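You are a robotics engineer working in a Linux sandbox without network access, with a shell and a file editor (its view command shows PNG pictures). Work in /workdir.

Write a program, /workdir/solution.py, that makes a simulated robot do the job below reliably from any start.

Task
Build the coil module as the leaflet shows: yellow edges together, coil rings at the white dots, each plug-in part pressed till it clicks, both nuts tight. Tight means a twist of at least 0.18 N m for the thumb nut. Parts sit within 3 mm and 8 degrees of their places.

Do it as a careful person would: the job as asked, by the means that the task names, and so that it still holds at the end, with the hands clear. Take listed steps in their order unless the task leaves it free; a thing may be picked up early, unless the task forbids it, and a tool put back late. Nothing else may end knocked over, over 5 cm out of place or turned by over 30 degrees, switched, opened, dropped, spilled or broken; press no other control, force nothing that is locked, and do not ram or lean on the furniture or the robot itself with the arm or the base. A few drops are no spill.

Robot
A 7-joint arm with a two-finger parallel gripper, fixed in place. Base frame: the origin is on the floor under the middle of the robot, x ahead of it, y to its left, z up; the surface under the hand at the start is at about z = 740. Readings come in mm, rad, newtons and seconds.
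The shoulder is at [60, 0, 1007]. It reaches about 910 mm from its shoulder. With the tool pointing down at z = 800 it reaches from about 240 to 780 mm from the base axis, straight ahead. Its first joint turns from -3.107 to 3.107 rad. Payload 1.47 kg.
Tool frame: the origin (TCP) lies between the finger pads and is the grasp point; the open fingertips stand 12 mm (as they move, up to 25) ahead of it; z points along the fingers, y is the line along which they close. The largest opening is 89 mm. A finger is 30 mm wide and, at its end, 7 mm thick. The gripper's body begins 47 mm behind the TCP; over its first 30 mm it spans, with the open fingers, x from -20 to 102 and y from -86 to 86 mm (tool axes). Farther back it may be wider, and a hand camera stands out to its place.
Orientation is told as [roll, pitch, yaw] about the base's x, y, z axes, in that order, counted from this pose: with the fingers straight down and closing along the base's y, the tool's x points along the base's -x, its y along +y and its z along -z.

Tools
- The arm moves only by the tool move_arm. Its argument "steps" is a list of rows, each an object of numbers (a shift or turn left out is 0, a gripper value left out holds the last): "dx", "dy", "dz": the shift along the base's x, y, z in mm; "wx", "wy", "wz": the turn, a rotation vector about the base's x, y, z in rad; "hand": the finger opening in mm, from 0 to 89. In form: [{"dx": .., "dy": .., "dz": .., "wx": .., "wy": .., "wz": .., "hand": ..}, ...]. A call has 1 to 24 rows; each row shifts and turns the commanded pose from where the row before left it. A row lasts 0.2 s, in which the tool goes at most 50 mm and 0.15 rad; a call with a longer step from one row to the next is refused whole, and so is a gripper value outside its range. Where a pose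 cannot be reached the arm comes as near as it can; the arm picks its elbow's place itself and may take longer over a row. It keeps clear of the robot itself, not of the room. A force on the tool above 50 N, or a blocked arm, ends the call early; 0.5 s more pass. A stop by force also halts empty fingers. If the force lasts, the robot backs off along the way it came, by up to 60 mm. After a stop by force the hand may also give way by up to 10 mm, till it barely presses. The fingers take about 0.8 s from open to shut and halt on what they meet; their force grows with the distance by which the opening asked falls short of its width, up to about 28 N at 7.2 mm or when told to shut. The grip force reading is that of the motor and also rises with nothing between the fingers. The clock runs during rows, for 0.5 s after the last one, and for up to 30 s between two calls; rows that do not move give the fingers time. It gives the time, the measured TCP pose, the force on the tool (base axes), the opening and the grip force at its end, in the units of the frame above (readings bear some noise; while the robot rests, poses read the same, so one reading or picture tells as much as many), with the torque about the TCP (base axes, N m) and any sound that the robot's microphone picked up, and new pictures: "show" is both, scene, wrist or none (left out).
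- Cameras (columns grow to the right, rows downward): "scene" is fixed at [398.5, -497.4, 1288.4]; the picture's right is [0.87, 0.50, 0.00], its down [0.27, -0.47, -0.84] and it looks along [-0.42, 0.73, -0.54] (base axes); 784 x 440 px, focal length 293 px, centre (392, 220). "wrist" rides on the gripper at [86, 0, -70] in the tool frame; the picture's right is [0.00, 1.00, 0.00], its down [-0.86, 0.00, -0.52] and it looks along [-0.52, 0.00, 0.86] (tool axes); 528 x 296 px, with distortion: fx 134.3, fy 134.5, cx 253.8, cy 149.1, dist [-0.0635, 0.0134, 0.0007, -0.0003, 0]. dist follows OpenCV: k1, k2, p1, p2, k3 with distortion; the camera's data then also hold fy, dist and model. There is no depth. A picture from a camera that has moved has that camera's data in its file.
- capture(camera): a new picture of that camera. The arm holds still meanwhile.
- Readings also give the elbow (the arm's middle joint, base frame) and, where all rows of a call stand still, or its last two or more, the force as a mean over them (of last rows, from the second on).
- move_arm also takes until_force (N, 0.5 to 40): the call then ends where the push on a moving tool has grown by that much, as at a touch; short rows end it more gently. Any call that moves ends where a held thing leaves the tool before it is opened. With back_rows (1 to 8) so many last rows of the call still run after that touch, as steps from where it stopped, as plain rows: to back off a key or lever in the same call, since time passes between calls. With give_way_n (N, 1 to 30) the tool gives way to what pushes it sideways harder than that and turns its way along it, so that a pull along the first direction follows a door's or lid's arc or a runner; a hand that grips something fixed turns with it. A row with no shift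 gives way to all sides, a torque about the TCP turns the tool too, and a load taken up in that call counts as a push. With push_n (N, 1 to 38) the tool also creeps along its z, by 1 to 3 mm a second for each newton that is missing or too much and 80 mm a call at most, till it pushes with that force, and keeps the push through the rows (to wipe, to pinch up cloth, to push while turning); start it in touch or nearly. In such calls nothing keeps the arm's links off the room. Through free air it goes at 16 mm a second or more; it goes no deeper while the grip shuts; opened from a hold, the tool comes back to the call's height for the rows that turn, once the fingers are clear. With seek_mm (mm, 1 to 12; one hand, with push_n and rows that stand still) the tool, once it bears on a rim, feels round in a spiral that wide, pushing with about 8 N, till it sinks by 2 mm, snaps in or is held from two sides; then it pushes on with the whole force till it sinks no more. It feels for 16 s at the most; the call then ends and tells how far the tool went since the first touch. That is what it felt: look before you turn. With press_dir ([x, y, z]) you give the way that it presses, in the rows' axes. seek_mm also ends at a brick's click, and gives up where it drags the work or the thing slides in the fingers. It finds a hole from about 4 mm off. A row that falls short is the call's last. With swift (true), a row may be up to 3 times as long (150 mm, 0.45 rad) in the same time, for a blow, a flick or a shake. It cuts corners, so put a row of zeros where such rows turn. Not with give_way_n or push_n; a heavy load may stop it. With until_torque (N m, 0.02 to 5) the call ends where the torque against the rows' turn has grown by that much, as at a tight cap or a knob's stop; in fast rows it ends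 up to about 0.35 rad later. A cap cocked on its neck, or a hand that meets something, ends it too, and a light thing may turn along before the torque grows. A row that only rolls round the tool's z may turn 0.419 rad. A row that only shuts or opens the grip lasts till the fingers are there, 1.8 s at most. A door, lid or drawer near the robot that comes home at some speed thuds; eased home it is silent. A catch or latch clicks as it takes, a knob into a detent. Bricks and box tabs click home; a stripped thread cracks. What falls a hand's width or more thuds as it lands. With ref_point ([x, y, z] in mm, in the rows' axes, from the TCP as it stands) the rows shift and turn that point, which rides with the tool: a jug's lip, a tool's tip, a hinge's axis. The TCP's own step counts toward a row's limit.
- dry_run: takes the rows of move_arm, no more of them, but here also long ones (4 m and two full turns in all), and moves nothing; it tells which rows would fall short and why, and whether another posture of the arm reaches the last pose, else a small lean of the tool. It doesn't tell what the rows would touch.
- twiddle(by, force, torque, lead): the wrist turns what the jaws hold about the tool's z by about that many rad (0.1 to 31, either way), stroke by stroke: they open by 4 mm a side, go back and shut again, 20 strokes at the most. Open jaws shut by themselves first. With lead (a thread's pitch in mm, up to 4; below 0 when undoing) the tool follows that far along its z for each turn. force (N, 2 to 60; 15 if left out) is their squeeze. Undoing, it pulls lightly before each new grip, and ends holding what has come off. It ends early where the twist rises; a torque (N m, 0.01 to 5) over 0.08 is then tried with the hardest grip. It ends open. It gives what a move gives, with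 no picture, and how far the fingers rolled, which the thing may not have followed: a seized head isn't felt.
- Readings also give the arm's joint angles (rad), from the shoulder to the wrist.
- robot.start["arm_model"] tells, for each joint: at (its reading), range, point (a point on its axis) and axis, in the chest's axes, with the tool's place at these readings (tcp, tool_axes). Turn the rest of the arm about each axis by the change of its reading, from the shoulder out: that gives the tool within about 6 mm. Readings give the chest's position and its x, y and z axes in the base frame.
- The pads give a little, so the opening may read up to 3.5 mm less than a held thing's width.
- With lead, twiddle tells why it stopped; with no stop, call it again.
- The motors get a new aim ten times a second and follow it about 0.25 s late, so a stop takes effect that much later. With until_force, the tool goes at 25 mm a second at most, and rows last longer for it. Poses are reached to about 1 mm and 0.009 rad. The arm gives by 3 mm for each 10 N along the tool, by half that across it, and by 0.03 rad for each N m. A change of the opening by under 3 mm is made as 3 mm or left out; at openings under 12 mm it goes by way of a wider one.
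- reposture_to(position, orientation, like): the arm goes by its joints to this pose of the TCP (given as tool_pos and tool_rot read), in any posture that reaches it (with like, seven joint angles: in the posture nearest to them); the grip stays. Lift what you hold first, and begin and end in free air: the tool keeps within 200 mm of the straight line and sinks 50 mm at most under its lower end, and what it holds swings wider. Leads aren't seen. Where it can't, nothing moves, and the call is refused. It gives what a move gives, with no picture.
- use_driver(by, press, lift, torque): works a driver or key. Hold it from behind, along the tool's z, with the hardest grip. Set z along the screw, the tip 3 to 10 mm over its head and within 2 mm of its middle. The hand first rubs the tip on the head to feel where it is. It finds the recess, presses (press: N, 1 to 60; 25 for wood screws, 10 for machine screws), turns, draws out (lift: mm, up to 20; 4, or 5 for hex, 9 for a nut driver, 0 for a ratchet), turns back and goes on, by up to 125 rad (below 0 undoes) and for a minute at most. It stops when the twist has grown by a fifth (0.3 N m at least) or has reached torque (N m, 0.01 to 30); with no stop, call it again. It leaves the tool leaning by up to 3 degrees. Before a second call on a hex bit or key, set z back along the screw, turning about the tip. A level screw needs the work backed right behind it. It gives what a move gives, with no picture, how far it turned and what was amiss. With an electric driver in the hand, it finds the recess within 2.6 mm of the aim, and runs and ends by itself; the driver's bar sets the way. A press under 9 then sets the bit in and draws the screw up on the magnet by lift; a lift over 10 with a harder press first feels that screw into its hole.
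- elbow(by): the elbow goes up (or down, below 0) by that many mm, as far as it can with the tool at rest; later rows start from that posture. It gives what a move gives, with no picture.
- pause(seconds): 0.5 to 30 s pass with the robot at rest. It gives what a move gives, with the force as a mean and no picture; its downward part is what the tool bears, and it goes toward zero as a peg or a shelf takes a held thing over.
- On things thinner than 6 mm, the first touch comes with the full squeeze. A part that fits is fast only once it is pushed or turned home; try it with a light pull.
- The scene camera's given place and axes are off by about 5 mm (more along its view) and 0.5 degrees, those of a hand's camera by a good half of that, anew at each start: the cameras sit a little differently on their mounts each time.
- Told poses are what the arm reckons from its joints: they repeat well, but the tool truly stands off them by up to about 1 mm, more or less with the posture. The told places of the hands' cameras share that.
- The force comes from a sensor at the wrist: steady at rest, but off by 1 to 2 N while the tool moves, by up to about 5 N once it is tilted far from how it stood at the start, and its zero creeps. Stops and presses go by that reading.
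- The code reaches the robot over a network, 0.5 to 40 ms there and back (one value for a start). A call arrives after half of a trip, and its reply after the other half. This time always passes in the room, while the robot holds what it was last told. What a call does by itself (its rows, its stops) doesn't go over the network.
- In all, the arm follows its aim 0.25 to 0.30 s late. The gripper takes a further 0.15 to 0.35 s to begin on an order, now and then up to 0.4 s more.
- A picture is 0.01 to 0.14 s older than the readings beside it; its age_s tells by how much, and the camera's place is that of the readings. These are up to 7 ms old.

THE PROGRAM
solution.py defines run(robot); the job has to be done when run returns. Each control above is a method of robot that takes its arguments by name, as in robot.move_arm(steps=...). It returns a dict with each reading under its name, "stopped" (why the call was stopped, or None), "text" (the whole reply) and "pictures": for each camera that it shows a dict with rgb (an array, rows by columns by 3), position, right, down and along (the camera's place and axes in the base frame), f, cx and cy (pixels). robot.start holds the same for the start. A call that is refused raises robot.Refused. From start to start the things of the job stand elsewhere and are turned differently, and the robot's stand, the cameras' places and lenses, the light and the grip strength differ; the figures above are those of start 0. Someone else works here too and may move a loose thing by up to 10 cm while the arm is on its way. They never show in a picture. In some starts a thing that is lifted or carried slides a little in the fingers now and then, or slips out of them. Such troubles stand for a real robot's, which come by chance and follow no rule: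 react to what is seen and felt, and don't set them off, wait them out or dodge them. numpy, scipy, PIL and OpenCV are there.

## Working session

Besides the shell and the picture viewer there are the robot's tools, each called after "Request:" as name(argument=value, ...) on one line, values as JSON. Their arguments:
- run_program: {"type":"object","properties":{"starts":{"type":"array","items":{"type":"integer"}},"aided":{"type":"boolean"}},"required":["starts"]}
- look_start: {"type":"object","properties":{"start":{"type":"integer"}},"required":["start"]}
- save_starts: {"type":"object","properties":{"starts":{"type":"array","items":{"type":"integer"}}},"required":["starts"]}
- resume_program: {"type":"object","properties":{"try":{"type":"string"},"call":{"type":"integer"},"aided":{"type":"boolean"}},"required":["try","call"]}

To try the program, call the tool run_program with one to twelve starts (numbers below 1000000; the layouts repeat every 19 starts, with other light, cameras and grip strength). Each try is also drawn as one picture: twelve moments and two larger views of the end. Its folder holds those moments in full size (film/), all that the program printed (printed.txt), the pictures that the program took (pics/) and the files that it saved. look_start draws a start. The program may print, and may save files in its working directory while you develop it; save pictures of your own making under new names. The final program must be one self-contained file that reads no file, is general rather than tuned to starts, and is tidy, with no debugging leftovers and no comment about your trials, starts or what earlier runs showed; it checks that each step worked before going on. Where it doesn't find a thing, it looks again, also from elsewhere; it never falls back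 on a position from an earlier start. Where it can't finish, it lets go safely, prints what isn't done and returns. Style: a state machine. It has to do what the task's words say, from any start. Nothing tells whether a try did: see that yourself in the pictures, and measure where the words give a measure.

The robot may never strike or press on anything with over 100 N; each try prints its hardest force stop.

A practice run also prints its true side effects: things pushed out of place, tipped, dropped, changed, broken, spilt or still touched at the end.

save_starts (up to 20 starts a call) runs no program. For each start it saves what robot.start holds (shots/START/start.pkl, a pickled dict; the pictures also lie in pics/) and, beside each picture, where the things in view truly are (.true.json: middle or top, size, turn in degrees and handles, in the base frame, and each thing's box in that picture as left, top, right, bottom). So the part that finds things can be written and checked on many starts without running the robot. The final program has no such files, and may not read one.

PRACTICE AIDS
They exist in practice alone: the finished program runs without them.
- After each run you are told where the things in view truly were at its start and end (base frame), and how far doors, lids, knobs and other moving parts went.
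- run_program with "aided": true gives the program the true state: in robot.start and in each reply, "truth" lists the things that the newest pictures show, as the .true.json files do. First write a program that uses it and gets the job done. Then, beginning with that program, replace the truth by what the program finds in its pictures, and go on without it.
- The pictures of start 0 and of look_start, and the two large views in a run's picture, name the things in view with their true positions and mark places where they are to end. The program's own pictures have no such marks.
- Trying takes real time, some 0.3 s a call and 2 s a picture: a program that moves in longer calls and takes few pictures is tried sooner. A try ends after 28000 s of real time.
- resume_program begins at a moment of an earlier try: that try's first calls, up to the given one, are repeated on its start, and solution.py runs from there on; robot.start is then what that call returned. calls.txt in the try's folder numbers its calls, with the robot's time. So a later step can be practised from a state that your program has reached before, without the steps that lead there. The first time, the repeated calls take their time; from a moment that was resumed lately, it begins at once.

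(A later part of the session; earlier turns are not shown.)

```bash
cd /workdir && cat src/i_arm.py src/j_grasps.py
```

```text
# ---------------------------------------------------------------- the arm

ROW_KEYS = ("dx", "dy", "dz", "wx", "wy", "wz")
WIDE_OPEN = 88
CAMERA_AT = np.array([86.0, 0.0, -70.0])
CAMERA_AXES = np.array([[0, -0.86, -0.52], [1, 0, 0], [0, -0.52, 0.86]])


class Arm:
    """The robot's controls in terms of poses."""

    def __init__(self, robot):
        self.robot, self.reading = robot, robot.start
        self.kinematics, self.camera = Kinematics(robot.start), Camera()
        self.heard = ""
        self.load = np.zeros((0, 3))    # points on what the hand holds, in the tool frame

    @property
    def tool(self):
        axes = Rotation.from_euler("xyz", self.reading["tool_rot"]).as_matrix() * (-1, 1, -1)
        return pose(self.reading["tool_pos"], axes)

    @property
    def joints(self):
        return np.array(self.reading["joint angles"])

    @property
    def gap(self):
        return self.reading["finger_gap"]

    def call(self, control, **arguments):
        """Runs one control; returns whether it ran to its end."""
        try:
            self.reading = getattr(self.robot, control)(**arguments)
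        except self.robot.Refused as refusal:
            raise Trouble(f"{control} was refused: {refusal}") from refusal
        self.heard += str(self.reading.get("heard") or "")
        return not self.reading["stopped"]

    def follow(self, path, hand=None, rest=0, step=48.0, **options):
        """Moves straight from pose to pose; returns whether nothing stopped it."""
        rows = []
        for start, end in zip([self.tool, *path], path):
            change = difference(end, start)
            count = max(1, math.ceil(max(np.linalg.norm(change[:3]) / step, np.linalg.norm(change[3:]) / 0.145)))
            rows += [dict(zip(ROW_KEYS, (change / count).tolist())) for _ in range(count)]
        rows += [{} for _ in range(rest)]
        if hand is not None and abs(hand - self.gap) > 1:
            rows[0]["hand"] = float(hand)
        return all(self.call("move_arm", steps=rows[k:k + 24], **options) for k in range(0, len(rows), 24))

    def shift(self, offset, **options):
        return self.follow([shifted(self.tool, offset)], **options)

    def grip(self, opening):
        self.call("move_arm", steps=[{"hand": float(opening)}])

    def touch(self, goal, force, step=2.0):
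        """Moves gently toward the goal; returns whether it met something on the way."""
        return not self.follow([goal], step=step, until_force=force)

    def press(self, force, seek=None):
        """Presses straight down, if asked first feeling round for a hole."""
        feel = {"seek_mm": seek} if seek else {}
        self.call("move_arm", steps=[{}] * 3, push_n=force, press_dir=[0, 0, -1], **feel)

    def settle(self, goal, tolerance=0.4):
        """Creeps up to a pose until it is met closely."""
        for attempt in range(3):
            miss = difference(goal, self.tool)
            if np.linalg.norm(miss[:2]) < tolerance and abs(miss[2]) < 2 and np.linalg.norm(miss[3:]) < 0.006:
                return
            if not self.follow([nudged(self.tool, miss * (0.6 if attempt else 1))], step=15.0):
                raise Trouble("the hand met something")

    def headroom(self, joints, relief, gap, margin):
        """How far the arm must rise from that posture to be well clear of everything."""
        links = self.kinematics.links(joints)
        points = np.concatenate([group[::5] for group in hand_points(10 * math.ceil(gap / 10), 0)] + [self.load])
        return max(relief.shortfall(links[-1], points, 25, margin), relief.arm_shortfall(links))

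    def travel(self, goal, relief, hand=None, margin=25.0):
        """Goes to the goal by way of the joints, rising over whatever is in between."""
        kinematics, start = self.kinematics, self.joints
        end = kinematics.solve(goal)
        if end is None:
            raise Trouble("a pose is out of reach")
        count = math.ceil(max(np.abs(end - start).max() / 0.08, gap_between(goal, self.tool)[0] / 25, 1))
        postures = np.linspace(start, end, count + 1)
        path = [kinematics.forward(joints) for joints in postures]
        widest = max(self.gap, hand or 0)
        levels = np.array([tool[2, 3] + max(0, self.headroom(joints, relief, widest, margin))
                           for tool, joints in zip(path, postures)])
        levels = np.minimum(np.maximum.accumulate(levels), np.maximum.accumulate(levels[::-1])[::-1])
        levels = ndimage.maximum_filter1d(levels, 3)
        path = [self.within_reach(shifted(tool, Z * (level - tool[2, 3]))) for tool, level in zip(path, levels)]
        if hand is not None and path[0][2, 3] > self.tool[2, 3] + 3:
            self.follow(path[:1])
        self.go(thinned(path), hand=hand)
        self.mend_posture(path[-1], relief)
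        if gap_between(goal, self.tool)[0] > 3:
            self.go([goal])

    def go(self, path, hand=None):
        if not self.follow(path, hand=hand, rest=1):
            raise Trouble(f"the way was blocked: {self.reading['stopped']}")

    def mend_posture(self, tool, relief):
        """Brings the elbow back up if it has strayed, high enough for the hand's swing."""
        joints = self.kinematics.solve(tool, spare=0)
        if joints is None or np.abs(self.joints - joints).max() < 0.45 and gap_between(tool, self.tool)[0] < 4:
            return
        rise = max(self.headroom(between, relief, self.gap, 45) for between in np.linspace(self.joints, joints, 9))
        high = self.within_reach(shifted(tool, Z * max(0, rise)))
        joints = self.kinematics.solve(high, near=joints, spare=0)
        if joints is None:
            return
        if rise > 3:
            self.go([high])
        angles = Rotation.from_matrix(high[:3, :3] * (-1, 1, -1)).as_euler("xyz")
        if not self.call("reposture_to", position=high[:3, 3].tolist(), orientation=angles.tolist(), like=joints.tolist()):
            raise Trouble("the arm met something as it changed its posture")
        if rise > 3:
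            self.go([tool])

    def over(self, tool, relief, margin):
        """The pose, raised till the hand and its load are clear of everything, as far as the arm reaches."""
        joints = self.kinematics.solve(tool)
        rise = 0 if joints is None else max(0, self.headroom(joints, relief, self.gap, margin))
        poses_over = [shifted(tool, Z * height) for height in np.linspace(rise, 0, 8)]
        return next((above for above in poses_over if self.kinematics.solve(above) is not None), tool)

    def within_reach(self, tool):
        """The pose, drawn toward the shoulder as far as needed."""
        inward = unit((self.kinematics.shoulder - tool[:3, 3]) * (1, 1, 0))
        wrist = apply(tool, Z * -np.linalg.norm(self.kinematics.hand[2])) - self.kinematics.shoulder
        return shifted(tool, inward * max(0, np.linalg.norm(wrist) - 712))

    def look(self):
        view = View(self.robot.capture(camera="wrist")["pictures"]["wrist"], self.camera)
        view.cover([apply(self.tool, corners) for corners in box_corners(*hand_boxes(self.gap))[:12]
                    if corners[:, 2].min() > -90])
        view.clear[view.source[..., 1] > 245] = 0
        return view

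    def viewpoint(self, point, side, height, slant, relief):
        """A tool pose from which the camera sees the point from about that side (0: from beyond it)."""
        outward = heading(point - self.kinematics.shoulder)
        options = lattice((0, 0.4, -0.4, 0.8, -0.8), np.radians((0, 12, 24, 36)), (0, 50, 100, 150, 220, -60, -120))
        for swing, lean, drawn in options[np.argsort(np.abs(options) @ (1.2, 1.5, 0.008))]:
            axes = turn(direction(outward + math.pi / 2) * -lean) @ hand_down(outward + side + swing)
            eye = point + direction(outward + side + swing) * slant * height - direction(outward) * drawn
            tool = pose(eye * (1, 1, 0) + Z * (TABLE_Z + height) - axes @ CAMERA_AT, axes)
            joints = self.kinematics.solve(tool, spare=12)
            if joints is None:
                continue
            rise = self.headroom(joints, relief, WIDE_OPEN, 25)
            tool = shifted(tool, Z * max(0, rise))
            across, down, along = (apply(inverse(tool), point) - CAMERA_AT) @ CAMERA_AXES
            joints = self.kinematics.solve(tool, spare=8)
            if (rise < 60 and abs(across) < along and -0.75 * along < down < 0.1 * along
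                    and joints is not None and self.kinematics.awkwardness(joints) < 1):
                return tool
        return None


def thinned(path):
    """The path with as few poses as single rows can join."""
    kept = path[:1]
    for tool, following in zip(path[1:], path[2:]):
        distance, angle = gap_between(following, kept[-1])
        if distance > 47 or angle > 0.14:
            kept.append(tool)
    return kept + path[-1:]
# ---------------------------------------------------------------- ways to hold things

# closing axis, middle and size of the piece that is pinched, and a cost for preferring one pinch to another
PINCHES = {
    "board": [(X, (0, 0, 21), (20, 38, 26), 0), (Y, (0, 0, 21), (20, 38, 26), 0.5)],
    "cover": [(Y, (0, 0, 15), (60, 16, 22), 0), (X, (0, 0, 15), (60, 16, 22), 0.8)],
    "coil": [(X, (RING_X, 0, 52.5), (6.7, 16, 26), 0.8), (Y, (-9.5, 0, 26), (20, 2, 29), 0),
             (X, (0, 0, 5.7), (45.8, 7.8, 11.4), 3), (Y, (0, 0, 5.7), (45.8, 7.8, 11.4), 2),
             (Z, (RING_X - 1, 0, 33.5), (8, 5, 67), 3)],
    "capacitor": [(X, (0, 0, 24), (18, 4, 30), 0), (Z, (0, 0, 19.5), (9, 9, 39), 1.5)],
    "relay": [(Y, (0, 0, 21), (29, 13, 26), 0), (X, (0, 0, 21), (29, 13, 26), 0.3),
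              (Z, (0, 0, 17), (22.4, 7.2, 34), 1.5)],
    "terminal": [(Y, (0, 0, 17.5), (31, 14, 17), 0), (X, (0, 0, 17.5), (31, 14, 17), 0.3),
                 (Z, (0, 0, 13), (26.4, 8.2, 26), 1.5)],
    "fuse": [(Y, (0, 0, 18.5), (29, 9, 21), 0), (X, (0, 0, 18.5), (29, 6.9, 21), 0),
             (Z, (0, 0, 14.5), (24, 4, 29), 2)],
    "sleeve": [(X, (0, 0, 61), (14.6, 4, 30), 0), (X, (0, 0, 38), (14.6, 4, 30), 1),
               (Z, (0, 0, 38), (11, 11, 76), 2)],
    "nut": [(X, (0, 0, 9.3), (26, 5, 11.3), 0), (Z, (0, 0, 7.5), (13, 13, 15), 1.5)],
    "chassis": [(Y, (0, y, 15), (30, 4.8, 6), abs(y) / 100) for y in (0, -66)],
}
LEAST_SHARE = 0.18               # of the pinched face that must lie under the pads
# the turns about its z axis (degrees) that leave a thing as good as it was
LIKENESSES = {**dict.fromkeys(("chassis", "board", "coil", "terminal"), [0]),
              **dict.fromkeys(("cover", "relay", "fuse"), [0, 180]), **dict.fromkeys(ROUND, range(0, 360, 20))}
# room beside each fingertip: toward the thing, toward its neighbours; and what the lack of it costs
SNUGNESS = ((6.0, 3.0, 0.0), (4.0, 1.5, 0.5), (2.5, 0.0, 1.6))


def likenesses(kind, frame):
    return [frame @ flat_pose(0, 0, 0, math.radians(angle)) for angle in LIKENESSES[kind]]


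def retreat(tool):
    """The way up that keeps a thing between the fingers."""
    return unit(Z - tool[:3, 1] * tool[2, 1])


def lean_of(axes):
    return math.acos(np.clip(-axes[2, 2], -1, 1))


class Pinch:
    """One attitude of the hand to a thing, with the tool poses (in the thing's frame) that hold it well."""

    def __init__(self, kind, closing, middle, size, cost, axes):
        self.kind, self.axes, self.width = kind, axes, float(closing @ size)
        self.middle, self.size, self.cost = np.array(middle, float), np.array(size), cost

    def opening(self, room):
        return max(12, round(self.width + 2 * room))

    def under_pads(self, tcps):
        """For each place of the TCP (thing's frame): the share of the pinched face that the pads cover, and how far off their middle."""
        across = np.abs(self.axes[:, 1]) < 0.5
        face = (lattice(*[np.linspace(-0.45, 0.45, 9 if used else 1) for used in across]) * across * self.size) @ self.axes
        tips = (tcps - self.middle) @ self.axes + Z * fingertip(self.width)
        under = (np.abs(face[:, 0] - tips[:, :1]) < 14.5) & (np.abs(face[:, 2] - tips[:, 2:] + 17) < 16.5)
        return under.mean(1), np.abs(under @ face[:, 0]) / (under.sum(1) + 1e-9)

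    def holds(self):
        """Tool poses, their costs, and for each snugness which of them the thing's own shape allows."""
        offsets = lattice(np.arange(-16, 17, 2.0), [0], np.arange(-10, 18, 1.5)) - Z * fingertip(self.width)
        shares, centred = self.under_pads(self.middle + offsets @ self.axes.T)
        costs = self.cost + 2.5 * (1 - shares) + 0.03 * centred + 0.01 * np.abs(offsets[:, 0])
        good = shares > LEAST_SHARE
        offsets = offsets[good]
        shape = SHAPES[self.kind]
        points = (np.r_[shape.skin[0], shape.corners] - self.middle) @ self.axes
        points = points[(np.abs(points[:, 1]) > self.width / 2 + 0.3) | (points[:, 2] < -30)]
        fits = []
        for room, _, _ in SNUGNESS:
            fits.append(np.ones(len(offsets), bool))
            for low, high in zip(*hand_boxes(self.opening(room), self.width)):
                near = points[((points > low + offsets.min(0) - 1) & (points < high + offsets.max(0) + 1)).all(1)]
                inside = np.abs(near - offsets[:, None] - (low + high) / 2) < (high - low) / 2 + (1.5, 0, 0.8)
                fits[-1] &= ~inside.all(2).any(1)
        return poses(self.middle + offsets @ self.axes.T, self.axes), costs[good], fits

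    def costs_at(self, frame, relief, wanted):
        """For each wanted hold, the cost of the fingers' room with the thing at the frame, and their opening."""
        tools, _, fits = self.holds
        tools = frame @ tools
        costs, openings = np.full(len(tools), np.inf), np.zeros(len(tools))
        back = retreat(tools[0])
        for (room, margin, cost), fit in zip(SNUGNESS, fits):
            free = np.nonzero(wanted & fit & np.isinf(costs))[0]
            for stride, rise in ((13, 0), (1, 0), (1, 12), (1, 25))[:2 if back[2] > 0.995 else 4]:
                for points, *spare in hand_margins(self.opening(room), self.width, margin) if len(free) else ():
                    free = free[relief.shortfall(tools[free] + pose(back * rise) - np.eye(4), points[::stride], *spare) < 0]
            costs[free], openings[free] = cost, self.opening(room)
        return costs, openings


@functools.cache
def pinches(kind):
    result = []
    for closing, *rest in PINCHES[kind]:
        first = np.roll(closing, 1)
        for angle, side in itertools.product(np.radians(np.arange(0, 360, 7.5)), (1, -1)):
            fingers = turn(closing * angle) @ first
            result.append(Pinch(kind, closing, *rest, np.c_[np.cross(side * closing, fingers), side * closing, fingers]))
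    return result


class Move:
    """Taking a thing in a certain way and leaving it at a target."""

    def __init__(self, thing, pinch, hold, opening, target, release, cost, final):
        self.thing, self.pinch, self.hold, self.opening = thing, pinch, hold, opening
        self.target, self.release, self.cost, self.final = target, release, cost, final
        self.slotted = thing.kind == "fuse" and not final and target[2, 2] > 0.999


class Planner:
    """Finds the next move that brings a thing nearer to being fitted."""

    def __init__(self, kinematics, relief, thing, most_lean=1.05, failed=()):
        self.kinematics, self.relief, self.thing, self.most_lean = kinematics, relief, thing, most_lean
        self.failed = failed            # tool poses at which taking it did not work
        self._picks = {}

    def posture_cost(self, tool):
        """Infinite where the arm can't be at the pose and a good way over it."""
        joints = self.kinematics.solve(tool)
        if joints is None or self.relief.arm_shortfall(self.kinematics.links(joints)) > 0:
            return np.inf
        above = self.kinematics.solve(shifted(tool, 70 * Z), near=joints)
        if above is None or np.abs(above - joints).max() > 0.9:
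            return np.inf
        return max(map(self.kinematics.awkwardness, (joints, above)))

    def frames(self):
        """The thing's frame; for a round thing, its likenesses that offer different pinches."""
        kind, frame = self.thing.kind, self.thing.frame
        if kind not in ROUND:
            return [frame]
        if abs(frame[2, 2]) > 0.8:
            return likenesses(kind, frame)[:9]
        level = unit(np.cross(frame[:3, 2], Z))
        frame = pose(frame[:3, 3], np.c_[level, np.cross(frame[:3, 2], level), frame[:3, 2]])
        return [frame @ flat_pose(0, 0, 0, spin) for spin in (0, 0.25, -0.25)]

    def approaches(self):
        """The frames and pinches with the hand more or less on top, the upright ones first."""
        pairs = [(frame, pinch) for frame in self.frames() for pinch in pinches(self.thing.kind)
                 if lean_of(frame[:3, :3] @ pinch.axes) < self.most_lean and abs(frame[2, :3] @ pinch.axes[:, 1]) < 0.72]
        return sorted(pairs, key=lambda pair: lean_of(pair[0][:3, :3] @ pair[1].axes) + pair[1].cost)

    def pick(self, frame, pinch):
        """The cost of each hold of the pinch where the thing is now, and the opening to come with."""
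        key = frame.tobytes(), pinch
        if key not in self._picks:
            tools, costs, _ = pinch.holds
            tool = frame @ tools[costs.argmin()]
            posture = self.posture_cost(tool) + sum(2 * max(0, 1 - gap_between(tool, other)[1] / 0.6) for other in self.failed)
            room, openings = pinch.costs_at(frame, self.relief, np.full(len(tools), np.isfinite(posture)))
            self._picks[key] = costs + room + posture + abs(frame[2, :3] @ pinch.axes[:, 1]), openings
        return self._picks[key]

    def best_move(self, targets, most_lean, lean_cost, final=False):
        """The cheapest move to one of the targets, each a frame and a cost."""
        best, bound = None, np.inf
        for frame, pinch in self.approaches():
            options = [(extra + lean_cost * lean, target) for target, extra in targets
                       if (lean := lean_of(target[:3, :3] @ pinch.axes)) < most_lean]
            if not options or min(cost for cost, _ in options) + pinch.cost >= bound:
                continue
            costs, openings = self.pick(frame, pinch)
            tools = pinch.holds[0]
            for extra, target in sorted(options, key=lambda option: option[0]):
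                if costs.min() + extra >= bound:
                    break
                extra += self.posture_cost(target @ tools[costs.argmin()])
                wanted = np.isfinite(costs) & (costs + extra < bound)
                if not wanted.any():
                    continue
                room, releases = pinch.costs_at(target, self.relief, wanted)
                total = costs + extra + (0.4 if final else 2) * room
                k = total.argmin()
                if total[k] < bound and np.isfinite(self.posture_cost(frame @ tools[k]) + self.posture_cost(target @ tools[k])):
                    bound = total[k] - 0.05
                    best = Move(Thing(self.thing.kind, frame), pinch, tools[k], openings[k], target, releases[k], total[k], final)
        return best
```

```bash
cd /workdir && cat src/g_search.py src/f_models.py
```

```text
# ---------------------------------------------------------------- finding things in pictures

# the paint by which a loose thing is spotted, and where on the thing that paint centres
MARKS = {"coil": ("black", (RING_X, 0, 52.5)), "capacitor": ("blue", (0, 0, 24)), "relay": ("orange", (0, 0, 21)),
         "terminal": ("green", (0, 0, 14)), "fuse": ("red", (0, 0, 19)), "nut": ("yellow", (0, 0, 9)),
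         "sleeve": ("white", (0, 0, 38)), "cover": ("dark", (0, 0, 18)), "board": ("dark", (0, 0, 18)),
         **{kind: ("grey", (0, 0, 10)) for kind in ("chassis", "rack", "tray", "holder", "board rest", "cover rest")},
         "leaflet foot": ("grey", (0, 0, 15))}
FREE, FLAT = np.ones(6), np.array([1.0, 1, 0, 0, 0, 1])


def tumbles(tilts, spins, step):
    """Rotations with the given tilts of a thing's z axis and spins about it, at all headings."""
    return Rotation.from_euler("ZXZ", lattice(np.arange(0, 360, step), tilts, spins), degrees=True).as_matrix()


UPRIGHT = tumbles([0], [0], 10)
ANY_WAY_UP = np.r_[UPRIGHT, tumbles([20, 45, 135, 180], np.arange(0, 360, 30), 30),
                   tumbles([70, 84, 96, 110], [0, 22, -22, 50, -50, 90, -90, 130, -130, 158, -158, 180], 12)]
ANY_AXIS = np.r_[tumbles([0, 180], [0], 360), tumbles([20, 40, 60, 75, 90, 105, 120, 140, 160], [0], 12)]


def nearness(views, points, mask="clear"):
    """For each view and point, how much the view has to say about it."""
    offsets = (points - view.eye.astype(points.dtype) for view in views)
    merits = np.array([sample(getattr(view, mask), view.project(points)) / np.sqrt(np.einsum("ij,ij->i", offset, offset))
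                       for view, offset in zip(views, offsets)])
    return merits * (merits > np.minimum(0.7 * merits.max(0), 1 / 370))


def rate(shape, frames, views, blur):
    """How well the shape at each of the frames explains the views."""
    merits = nearness(views, frames[:, :3, :3] @ shape.middle + frames[:, :3, 3], "within")
    total, weight = np.zeros(len(frames)), 0.25 * merits.max(0) + 1e-9
    for view, merit in zip(views, merits):
        chosen = np.nonzero(merit)[0]
        for part in (chosen[k:k + 1000] for k in range(0, len(chosen), 1000)):
            score, seen = view.agreement(shape, frames[part], blur)
            total[part] += score * seen * merit[part]
            weight[part] += seen * merit[part]
    return total / weight


def grounded(shape, frames, highest):
    """The frames, raised or lowered till the shape's foot is between the table and that height over it."""
    foot = (frames[:, 2, :3] @ shape.extremes.T).min(1) + frames[:, 2, 3] - TABLE_Z
    frames[:, 2, 3] += np.clip(foot, -0.5, highest) - foot
    return frames


def improve(kind, frame, views, freedom, scale=4.0, highest=20):
    """The best pose near a rough one, found by ever finer random trials."""
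    shape, random = SHAPES[kind], np.random.default_rng(1)
    spread = np.diag(np.repeat((scale, 1.3 * scale / shape.radius), 3) * freedom)
    for blur in (2, 2, 2, 0.8, 0.8, 0.8, 0.8):
        steps = np.r_[np.zeros((1, 6)), random.normal(size=(50 if freedom is FLAT else 130, 6)) @ spread]
        rotations = turns(steps[:, 3:]) @ frame[:3, :3]
        trials = poses(apply(frame, shape.middle) + steps[:, :3] - rotations @ shape.middle, rotations)
        scores = rate(shape, grounded(shape, trials, highest), views, blur)
        best = np.argsort(-scores)[:len(steps) // 10]
        frame = nudged(frame @ pose(shape.middle), steps[best].mean(0)) @ pose(-shape.middle)
        frame = grounded(shape, frame[None], highest)[0]
        values, vectors = np.linalg.eigh(0.6 * np.cov(steps[best].T) + 0.35 * spread.T @ spread)
        spread = (vectors * np.sqrt(np.maximum(values, 0))).T
    return Thing(kind, frame, rate(shape, frame[None], views, 0.8)[0])


def best_guesses(kind, frames, views, freedom, count, highest=20):
    """The `count` most promising and distinct of many guessed poses, each improved; best first."""
    shape = SHAPES[kind]
    scores = rate(shape, grounded(shape, frames, highest), views, 2)
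    marks = shape.middle + np.outer((-1, 1), Z) * shape.radius if kind in ROUND else shape.corners[[0, -1]]
    marks = frames[:, :3, :3] @ marks.T + frames[:, :3, 3:]
    found = []
    least = max(0.1, 0.7 * scores.max(initial=0))
    while len(found) < count and scores.max(initial=0) > least:
        best = scores.argmax()
        found.append(improve(kind, frames[best], views, freedom, highest=highest))
        scores[np.abs(marks - marks[best]).max((1, 2)) < max(8, 0.3 * shape.radius)] = 0
    return sorted(found, key=lambda thing: -thing.score)


def votes(views, points, paint, merits=None):
    """How much the views agree that there is that paint at each point."""
    merits = nearness(views, points) if merits is None else merits
    total = np.zeros(len(points))
    for view, merit in zip(views, merits):
        seen = np.nonzero(merit)[0]
        total[seen] += merit[seen] * sample(view.paints[PAINTS.index(paint)], view.project(points[seen]))
    return total / (merits.sum(0) + 0.1 * merits.max(0) + 1e-9) * ((merits > 0).sum(0) > 1)


class Space:
    """A block of the room over the table, in which the views are searched for patches of paint."""

    STEP = 3.5

    def __init__(self, views, frame, half_width, half_depth, possible, height=85):
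        axes = [np.arange(-half_width, half_width, self.STEP), np.arange(-half_depth, half_depth, self.STEP),
                np.arange(3, height, self.STEP)]
        self.views, self.size = views, [len(axis) for axis in axes]
        self.points = apply(frame, lattice(*axes)).astype(np.float32)
        self.open = np.nonzero(possible(self.points))[0]
        for view in views:
            table = cv2.erode(view.paints[PAINTS.index("table")] * view.clear, np.ones((5, 5)))
            self.open = self.open[sample(table, view.project(self.points[self.open])) < 0.9]
        self.merits = nearness(views, self.points[self.open])

    def patches(self, paint, count, known=()):
        """The middles of the clearest patches of that paint that are not on known things."""
        vote = np.zeros(len(self.points), np.float32)
        vote[self.open] = votes(self.views, self.points[self.open], paint, self.merits) ** 2
        vote[vote < 0.15] = 0
        whole = vote.copy()
        for thing in known:
            near = np.nonzero(vote)[0]
            near = near[np.linalg.norm(self.points[near] - thing.centre, axis=1) < thing.shape.radius + 5]
            vote[near[thing.distance(self.points[near]) < 5]] = 0
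        vote = ndimage.gaussian_filter(vote.reshape(self.size), 1.4, mode="constant", truncate=2.5)
        vote -= 1.3 * ndimage.uniform_filter(whole.reshape(self.size), 15, mode="constant")
        peaks = np.nonzero(((vote == ndimage.maximum_filter(vote, 5)) & (vote > 0.04)).ravel())[0]
        return self.points[peaks[np.argsort(-vote.ravel()[peaks])[:count]]].astype(float)


def spot(kind, patch, views, highest=20):
    """Likely poses of a thing whose marking paint is at the patch."""
    marks = MARKS[kind][1] + np.outer((-24, -12, 0, 12, 24) if kind == "sleeve" else [0], Z)
    attitudes = ANY_AXIS if kind in ROUND else ANY_WAY_UP
    guesses = np.concatenate([poses(patch - attitudes @ mark, attitudes) for mark in marks])
    guesses = guesses[np.abs(grounded(SHAPES[kind], guesses.copy(), highest) - guesses)[:, 2, 3] < 8]
    found = best_guesses(kind, guesses, views, FREE, 4, highest)
    for level in (0, PLATE_TOP) if kind == "coil" else ():
        standing = poses(patch - UPRIGHT @ marks[0], UPRIGHT)
        if abs(standing[0, 2, 3] - TABLE_Z - level) < 16:
            standing[:, 2, 3] = TABLE_Z + level
            found += [Thing(kind, thing.frame, thing.score + 0.04) for thing in best_guesses(kind, standing, views, FLAT, 2)]
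    return found


def fit(things, views, freedoms, others=(), reaches=(2.5, 2, 1.5, 1.2, 1.2), calibrate=False):
    """Sets the things' outlines on the pictures' edges, and with `calibrate` the camera on its mount.

    Returns the share of the outlines that found an edge."""
    camera = views[0].camera
    for reach in reaches:
        stiffness = [np.repeat((0.05, 0.05 * thing.shape.radius ** 2), 3) / (freedom ** 2 + 1e-12)
                     for thing, freedom in zip(things, freedoms)]
        normal = np.diag(np.concatenate(stiffness + [np.repeat((0.1, 1e4), 3) * (1 if calibrate else 1e12)]))
        pull, support = np.zeros(len(normal)), [[0.0]]
        for index, thing in enumerate(things):
            slots = np.r_[6 * index:6 * index + 6, -6:0]
            for view in itertools.compress(views, nearness(views, thing.centre[None], "within")[:, 0]):
                edges = Edges(thing, view, reach, in_the_way(thing, view, others))
                on_mount = (-edges.rows(view.eye).reshape(-1, 3) @ view.told[:3, :3]).reshape(-1, 6)
                rows = np.c_[edges.rows(thing.centre), on_mount]
                normal[np.ix_(slots, slots)] += rows.T @ (rows * edges.weights[:, None])
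                pull[slots] += rows.T @ (edges.weights * edges.misses)
                support.append(edges.weights)
        steps = 1.2 * np.linalg.solve(normal, pull).reshape(-1, 6)
        for thing, step in zip(things, steps):
            thing.frame = nudged(thing.frame @ pose(thing.shape.middle), step) @ pose(-thing.shape.middle)
        if calibrate:
            camera.mount = nudged(camera.mount, steps[-1])
    return np.concatenate(support).mean()


def lay_flat(thing, views, others):
    """Lets a thing on the table rest on a face of its own, if the views allow that."""
    shape, hull = thing.shape, ConvexHull(thing.shape.extremes)
    normals = hull.equations[:, :3] @ thing.frame[:3, :3].T
    spans = hull.points[hull.simplices[:, 1:]] - hull.points[hull.simplices[:, :1]]
    areas = np.linalg.norm(np.cross(spans[:, 0], spans[:, 1]), axis=1) * (normals[:, 2] < -0.98)
    frame = nudged(thing.frame @ pose(shape.middle), np.r_[0, 0, 0, np.cross(Z, normals[areas.argmax()])]) @ pose(-shape.middle)
    flat = Thing(thing.kind, grounded(shape, frame[None], 0)[0])
    if areas.any() and np.linalg.norm(flat.centre - thing.centre) < 2.5:
        fit([flat], views, [FLAT], others, (1.5, 1.2))
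        scores = rate(shape, np.array([thing.frame, flat.frame]), views, 0.8)
        if scores[1] > scores[0] - 0.04:
            thing.frame = flat.frame


def in_the_way(thing, view, others):
    """Those of the other things that may hide some of the thing."""
    sight = view.eye - thing.centre
    result = []
    for other in others:
        offset = other.centre - thing.centre
        aside = offset - sight * np.clip(offset @ sight / (sight @ sight), 0, 1)
        if other is not thing and other.kind != "cover" and np.linalg.norm(aside) < thing.shape.radius + other.shape.radius:
            result.append(other)
    return result


def find_bench(views):
    """A frame at the middle of the bench's front edge, y to the back, and the bench's half width."""
    axis = np.arange(-1000, 1000, 6.0)
    points = lattice(axis, axis, [TABLE_Z])
    table = np.max([sample(view.paints[0] * view.clear, view.project(points)) for view in views], 0) > 0.5
    table = ndimage.binary_opening(table.reshape(len(axis), -1), np.ones((4, 4)))
    labels = ndimage.label(ndimage.binary_closing(table, np.ones((17, 17))))[0]
    points = points[(labels == np.bincount(labels.ravel())[1:].argmax() + 1).ravel() & table.ravel()]
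    angles = np.radians(np.arange(-180, 180, 0.5))
    depths = points[::3, :2] @ np.array([np.cos(angles), np.sin(angles)])
    fronts = np.percentile(depths, 0.3, axis=0)
    best = ((depths < fronts + 30).sum(0) * (fronts > 100)).argmax()
    frame = flat_pose(*(direction(angles[best]) * fronts[best])[:2], TABLE_Z, angles[best] - math.pi / 2)
    local = apply(inverse(frame), points)
    left, right = np.percentile(local[local[:, 1] < 250, 0], (0.3, 99.7))
    return frame @ pose(((left + right) / 2, 0, 0)), (right - left) / 2


def find_plate(kind, views, frame, half_width, half_depth, headings, known):
    """The likeliest pose of a big flat thing round the frame, off the known things."""
    paint, mark = MARKS[kind]
    level = 16 if kind in ("board", "cover") else 0
    spots = apply(frame, lattice(np.arange(-half_width, half_width, 8), np.arange(-half_depth, half_depth, 8), [level]))
    spots = spots[votes(views, spots + mark[2] * Z, paint) > 0.4]
    for other, height in itertools.product(known, (5, 20)):
        spots = spots[other.distance(spots + (height - level) * Z) > 10]
    yaws = heading(frame[:3, 0]) + np.radians(headings)
    guesses = poses(np.repeat(spots, len(yaws), 0), np.tile(turns(np.outer(yaws, Z)), (len(spots), 1, 1)))
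    found = best_guesses(kind, guesses, views, FREE if level else FLAT, 4)
    return next((thing for thing in found if all(other.distance(thing.centre[None]) > 5 for other in known)), None)
# ---------------------------------------------------------------- the things of the job (mm)

FILM = 0.3                       # thickness of a printed mark or of the outline of an opening
STUD_X, STUD_TOP = 124.0, 113.0
BOARD_THICKNESS = 2.0
SOCKET_HEIGHT = 8.0
BOARD_LEVEL = 19.0               # the board's underside on the chassis
COIL_PLACES = [(x, y) for x in (-80, 80) for y in (-51, -17, 17, 51)]
SOCKETS = {"coil": COIL_PLACES, "capacitor": [(-33, 1.2), (33, 1.2)], "relay": [(-26, 52), (26, 52)],
           "terminal": [(26, -49)], "fuse": [(-26, -49)]}
PLATE_TOP = 10.0                 # of the rack, the tray and the holder
FUSE_SLOT = (70, 24, PLATE_TOP)  # on the tray
RACK_POCKETS = [(x, y) for x in (-93, -31, 31, 93) for y in (-24, 24)]
# where parts are kept: the plate, and the frames on it
HOMES = {"coil": ("rack", [flat_pose(x, y, PLATE_TOP, yaw) for x, y in RACK_POCKETS for yaw in (0, math.pi)]),
         "sleeve": ("holder", [flat_pose(x, 0, PLATE_TOP) for x in (-90, 90)]),
         "nut": ("holder", [flat_pose(x, 0, PLATE_TOP) for x in (-28, 28)])}
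RING_X = 19.0
ROUND = ("capacitor", "sleeve", "nut")


def pocket(outer, inner, height, bottom, at, paint):
    """A rim with its opening; round if the sizes are numbers."""
    if np.ndim(outer) == 0:
        return [(drum(outer, height, bottom, at), paint), (drum(inner, FILM, bottom + height, at), None)]
    return [(box((*outer, height), bottom, at), paint), (box((*inner, FILM), bottom + height, at), None)]


def board_shape():
    top = BOARD_THICKNESS
    pieces = [(box((270, 150, top)), "green"), (box((270, 6.7, FILM), top, (0, -71.65)), "yellow"),
              (box((19.5, 38, 32), top), "black")]
    rims = {"coil": ((52.3, 13.8), (46.3, 8.2), "white"), "capacitor": (18.4, 12.8, "black"),
            "relay": ((29.2, 13.4), (23.4, 8.0), "black"), "terminal": ((32.5, 15.6), (27.3, 10.4), "green"),
            "fuse": ((33.0, 12.6), (27.4, 6.0), "red")}
    for kind, (outer, inner, paint) in rims.items():
        for at in SOCKETS[kind]:
            pieces += pocket(outer, inner, SOCKET_HEIGHT, top, at, paint)
    pieces += [(drum(8.4, FILM, top, (x + 19.5, y - 12.1), 12), "white") for x, y in COIL_PLACES]
    pieces += [(drum(17, FILM, top, (x, 0)), "yellow") for x in (-STUD_X, STUD_X)]
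    return Shape(*pieces)


def chassis_shape():
    pieces = [(box((288, 165, 10), 0, (0, 3.5)), "grey"), (box((289.6, 7.4, 16.2), 0, (0, -83.3)), "yellow")]
    pieces += [(box((225, 4.8, 8), 10, (0, y)), "grey") for y in (-66, 0, 66)]
    for x in (-STUD_X, STUD_X):
        pieces += [(drum(5.8, STUD_TOP - 10, 10, (x, 0), 8), None), (drum(15.6, 9, 10, (x, 0), 12), "grey")]
    return Shape(*pieces)


def tray_shape():
    pieces = [(box((197.5, 88, 10)), "grey")]
    for y in (-24, 24):
        pieces += pocket(19.5, 14, 7.2, 10, (-70, y), "grey") + pocket((30, 15.8), (24.5, 10.5), 7.2, 10, (0, y), "grey")
    pieces += pocket((31.5, 9.6), (26, 3.6), 7.2, 10, FUSE_SLOT[:2], "grey")
    return Shape(*pieces, *pocket((34, 16.8), (28.5, 11.4), 7.2, 10, (70, -24), "grey"))


def rack_shape():
    pockets = [pocket((54.3, 16.7), (48.7, 11.5), 7.2, 10, at, "grey") for at in RACK_POCKETS]
    return Shape((box((257, 88, 10)), "grey"), *itertools.chain(*pockets))


def rest_shape(width, depth):
    return Shape((box((width, depth, 10)), "grey"),
                 *[(box((10, depth, 9), 10, (side * (width / 2 - 15), 0)), "grey") for side in (-1, 1)])


def leaflet_shape(width, height):
    return Shape((np.r_[box((width, 2, 0))[::2], box((width, 2, 0), height, (0, 0.5 * height))[::2]], "grey"))


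SHAPES = {
    "board rest": rest_shape(176, 140), "cover rest": rest_shape(178, 120),
    "leaflet": leaflet_shape(460, 275), "leaflet foot": leaflet_shape(420, 110), "back row": leaflet_shape(800, 275),
    "chassis": chassis_shape(), "board": board_shape(), "tray": tray_shape(), "rack": rack_shape(),
    "holder": Shape((box((217, 47, 10)), "grey"), *[(drum(5, 10, 10, (x, 0), 8), None) for x in (-28, 28)]),
    "cover": Shape((box((274, 130, 3)), None), (box((60, 16, 23), 3), "dark")),
    "coil": Shape((box((45.8, 7.8, 11.4)), "dark"),
                  *[(drum(1.4, 29.4, 11.4, (x, 0), 6), None) for x in (-RING_X, 0, RING_X)],
                  (oval_ring(6.7, 18, 29, 38, RING_X), "black")),
    "capacitor": Shape((drum(17.8, 30, 9), "blue"), (drum(11.6, 9), "dark"), (drum(14.5, FILM, 39), "grey")),
    "relay": Shape((box((29, 13, 26), 8), "orange"), (box((22.4, 7.2, 8)), "dark")),
    "terminal": Shape((box((31, 14, 17), 9), "green"), (box((26.4, 8.2, 9)), "green"),
                      *[(box((4, FILM, 5), 13.3, (x, -7.03)), "dark") for x in (-10.6, -3.5, 3.5, 10.6)]),
    "fuse": Shape((box((29, 6.9, 17.4), 8), "red"), (box((29, 9, 3.6), 25.4), "red"),
                  *[(box((8.1, 1, 8), 0, (x, 0)), None) for x in (-8, 8)]),
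    "sleeve": Shape((drum(14.7, 76), "white"), (drum(7.3, FILM, 76), "dark")),
    "nut": Shape((drum(25.6, 11.3, 3.7), "yellow"), (drum(13, 3.7), "yellow"), (drum(6.1, FILM, 15), None)),
}


class Thing:
    """Something on the bench: its kind, its pose, and how well the pictures bear that out."""

    def __init__(self, kind, frame, score=0.0):
        self.kind, self.frame, self.score = kind, frame, score
        self.shape = SHAPES[kind]

    @property
    def centre(self):
        return apply(self.frame, self.shape.middle)

    def distance(self, points):
        return self.shape.distance(apply(inverse(self.frame), points))

    def hides(self, points, eye):
        back = inverse(self.frame)
        return self.shape.hides(apply(back, points), apply(back, eye))

    def clashes(self, other):
        """Whether the two would have to share room, or this would be out of sight under a plate."""
        if np.linalg.norm(self.centre - other.centre) > self.shape.radius + other.shape.radius:
            return False
        points = apply(self.frame, self.shape.skin[0][::3])
        if self.kind == other.kind:
            return (other.distance(points) < 0.5).mean() > 0.12
        if other.shape.radius < 60:
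            return (other.distance(points) < -2.5).mean() > 0.06
        back = inverse(other.frame)
        return other.shape.hides(apply(back, points + 2 * Z), apply(back, self.centre + 900 * Z), pieces=1).mean() > 0.15
```

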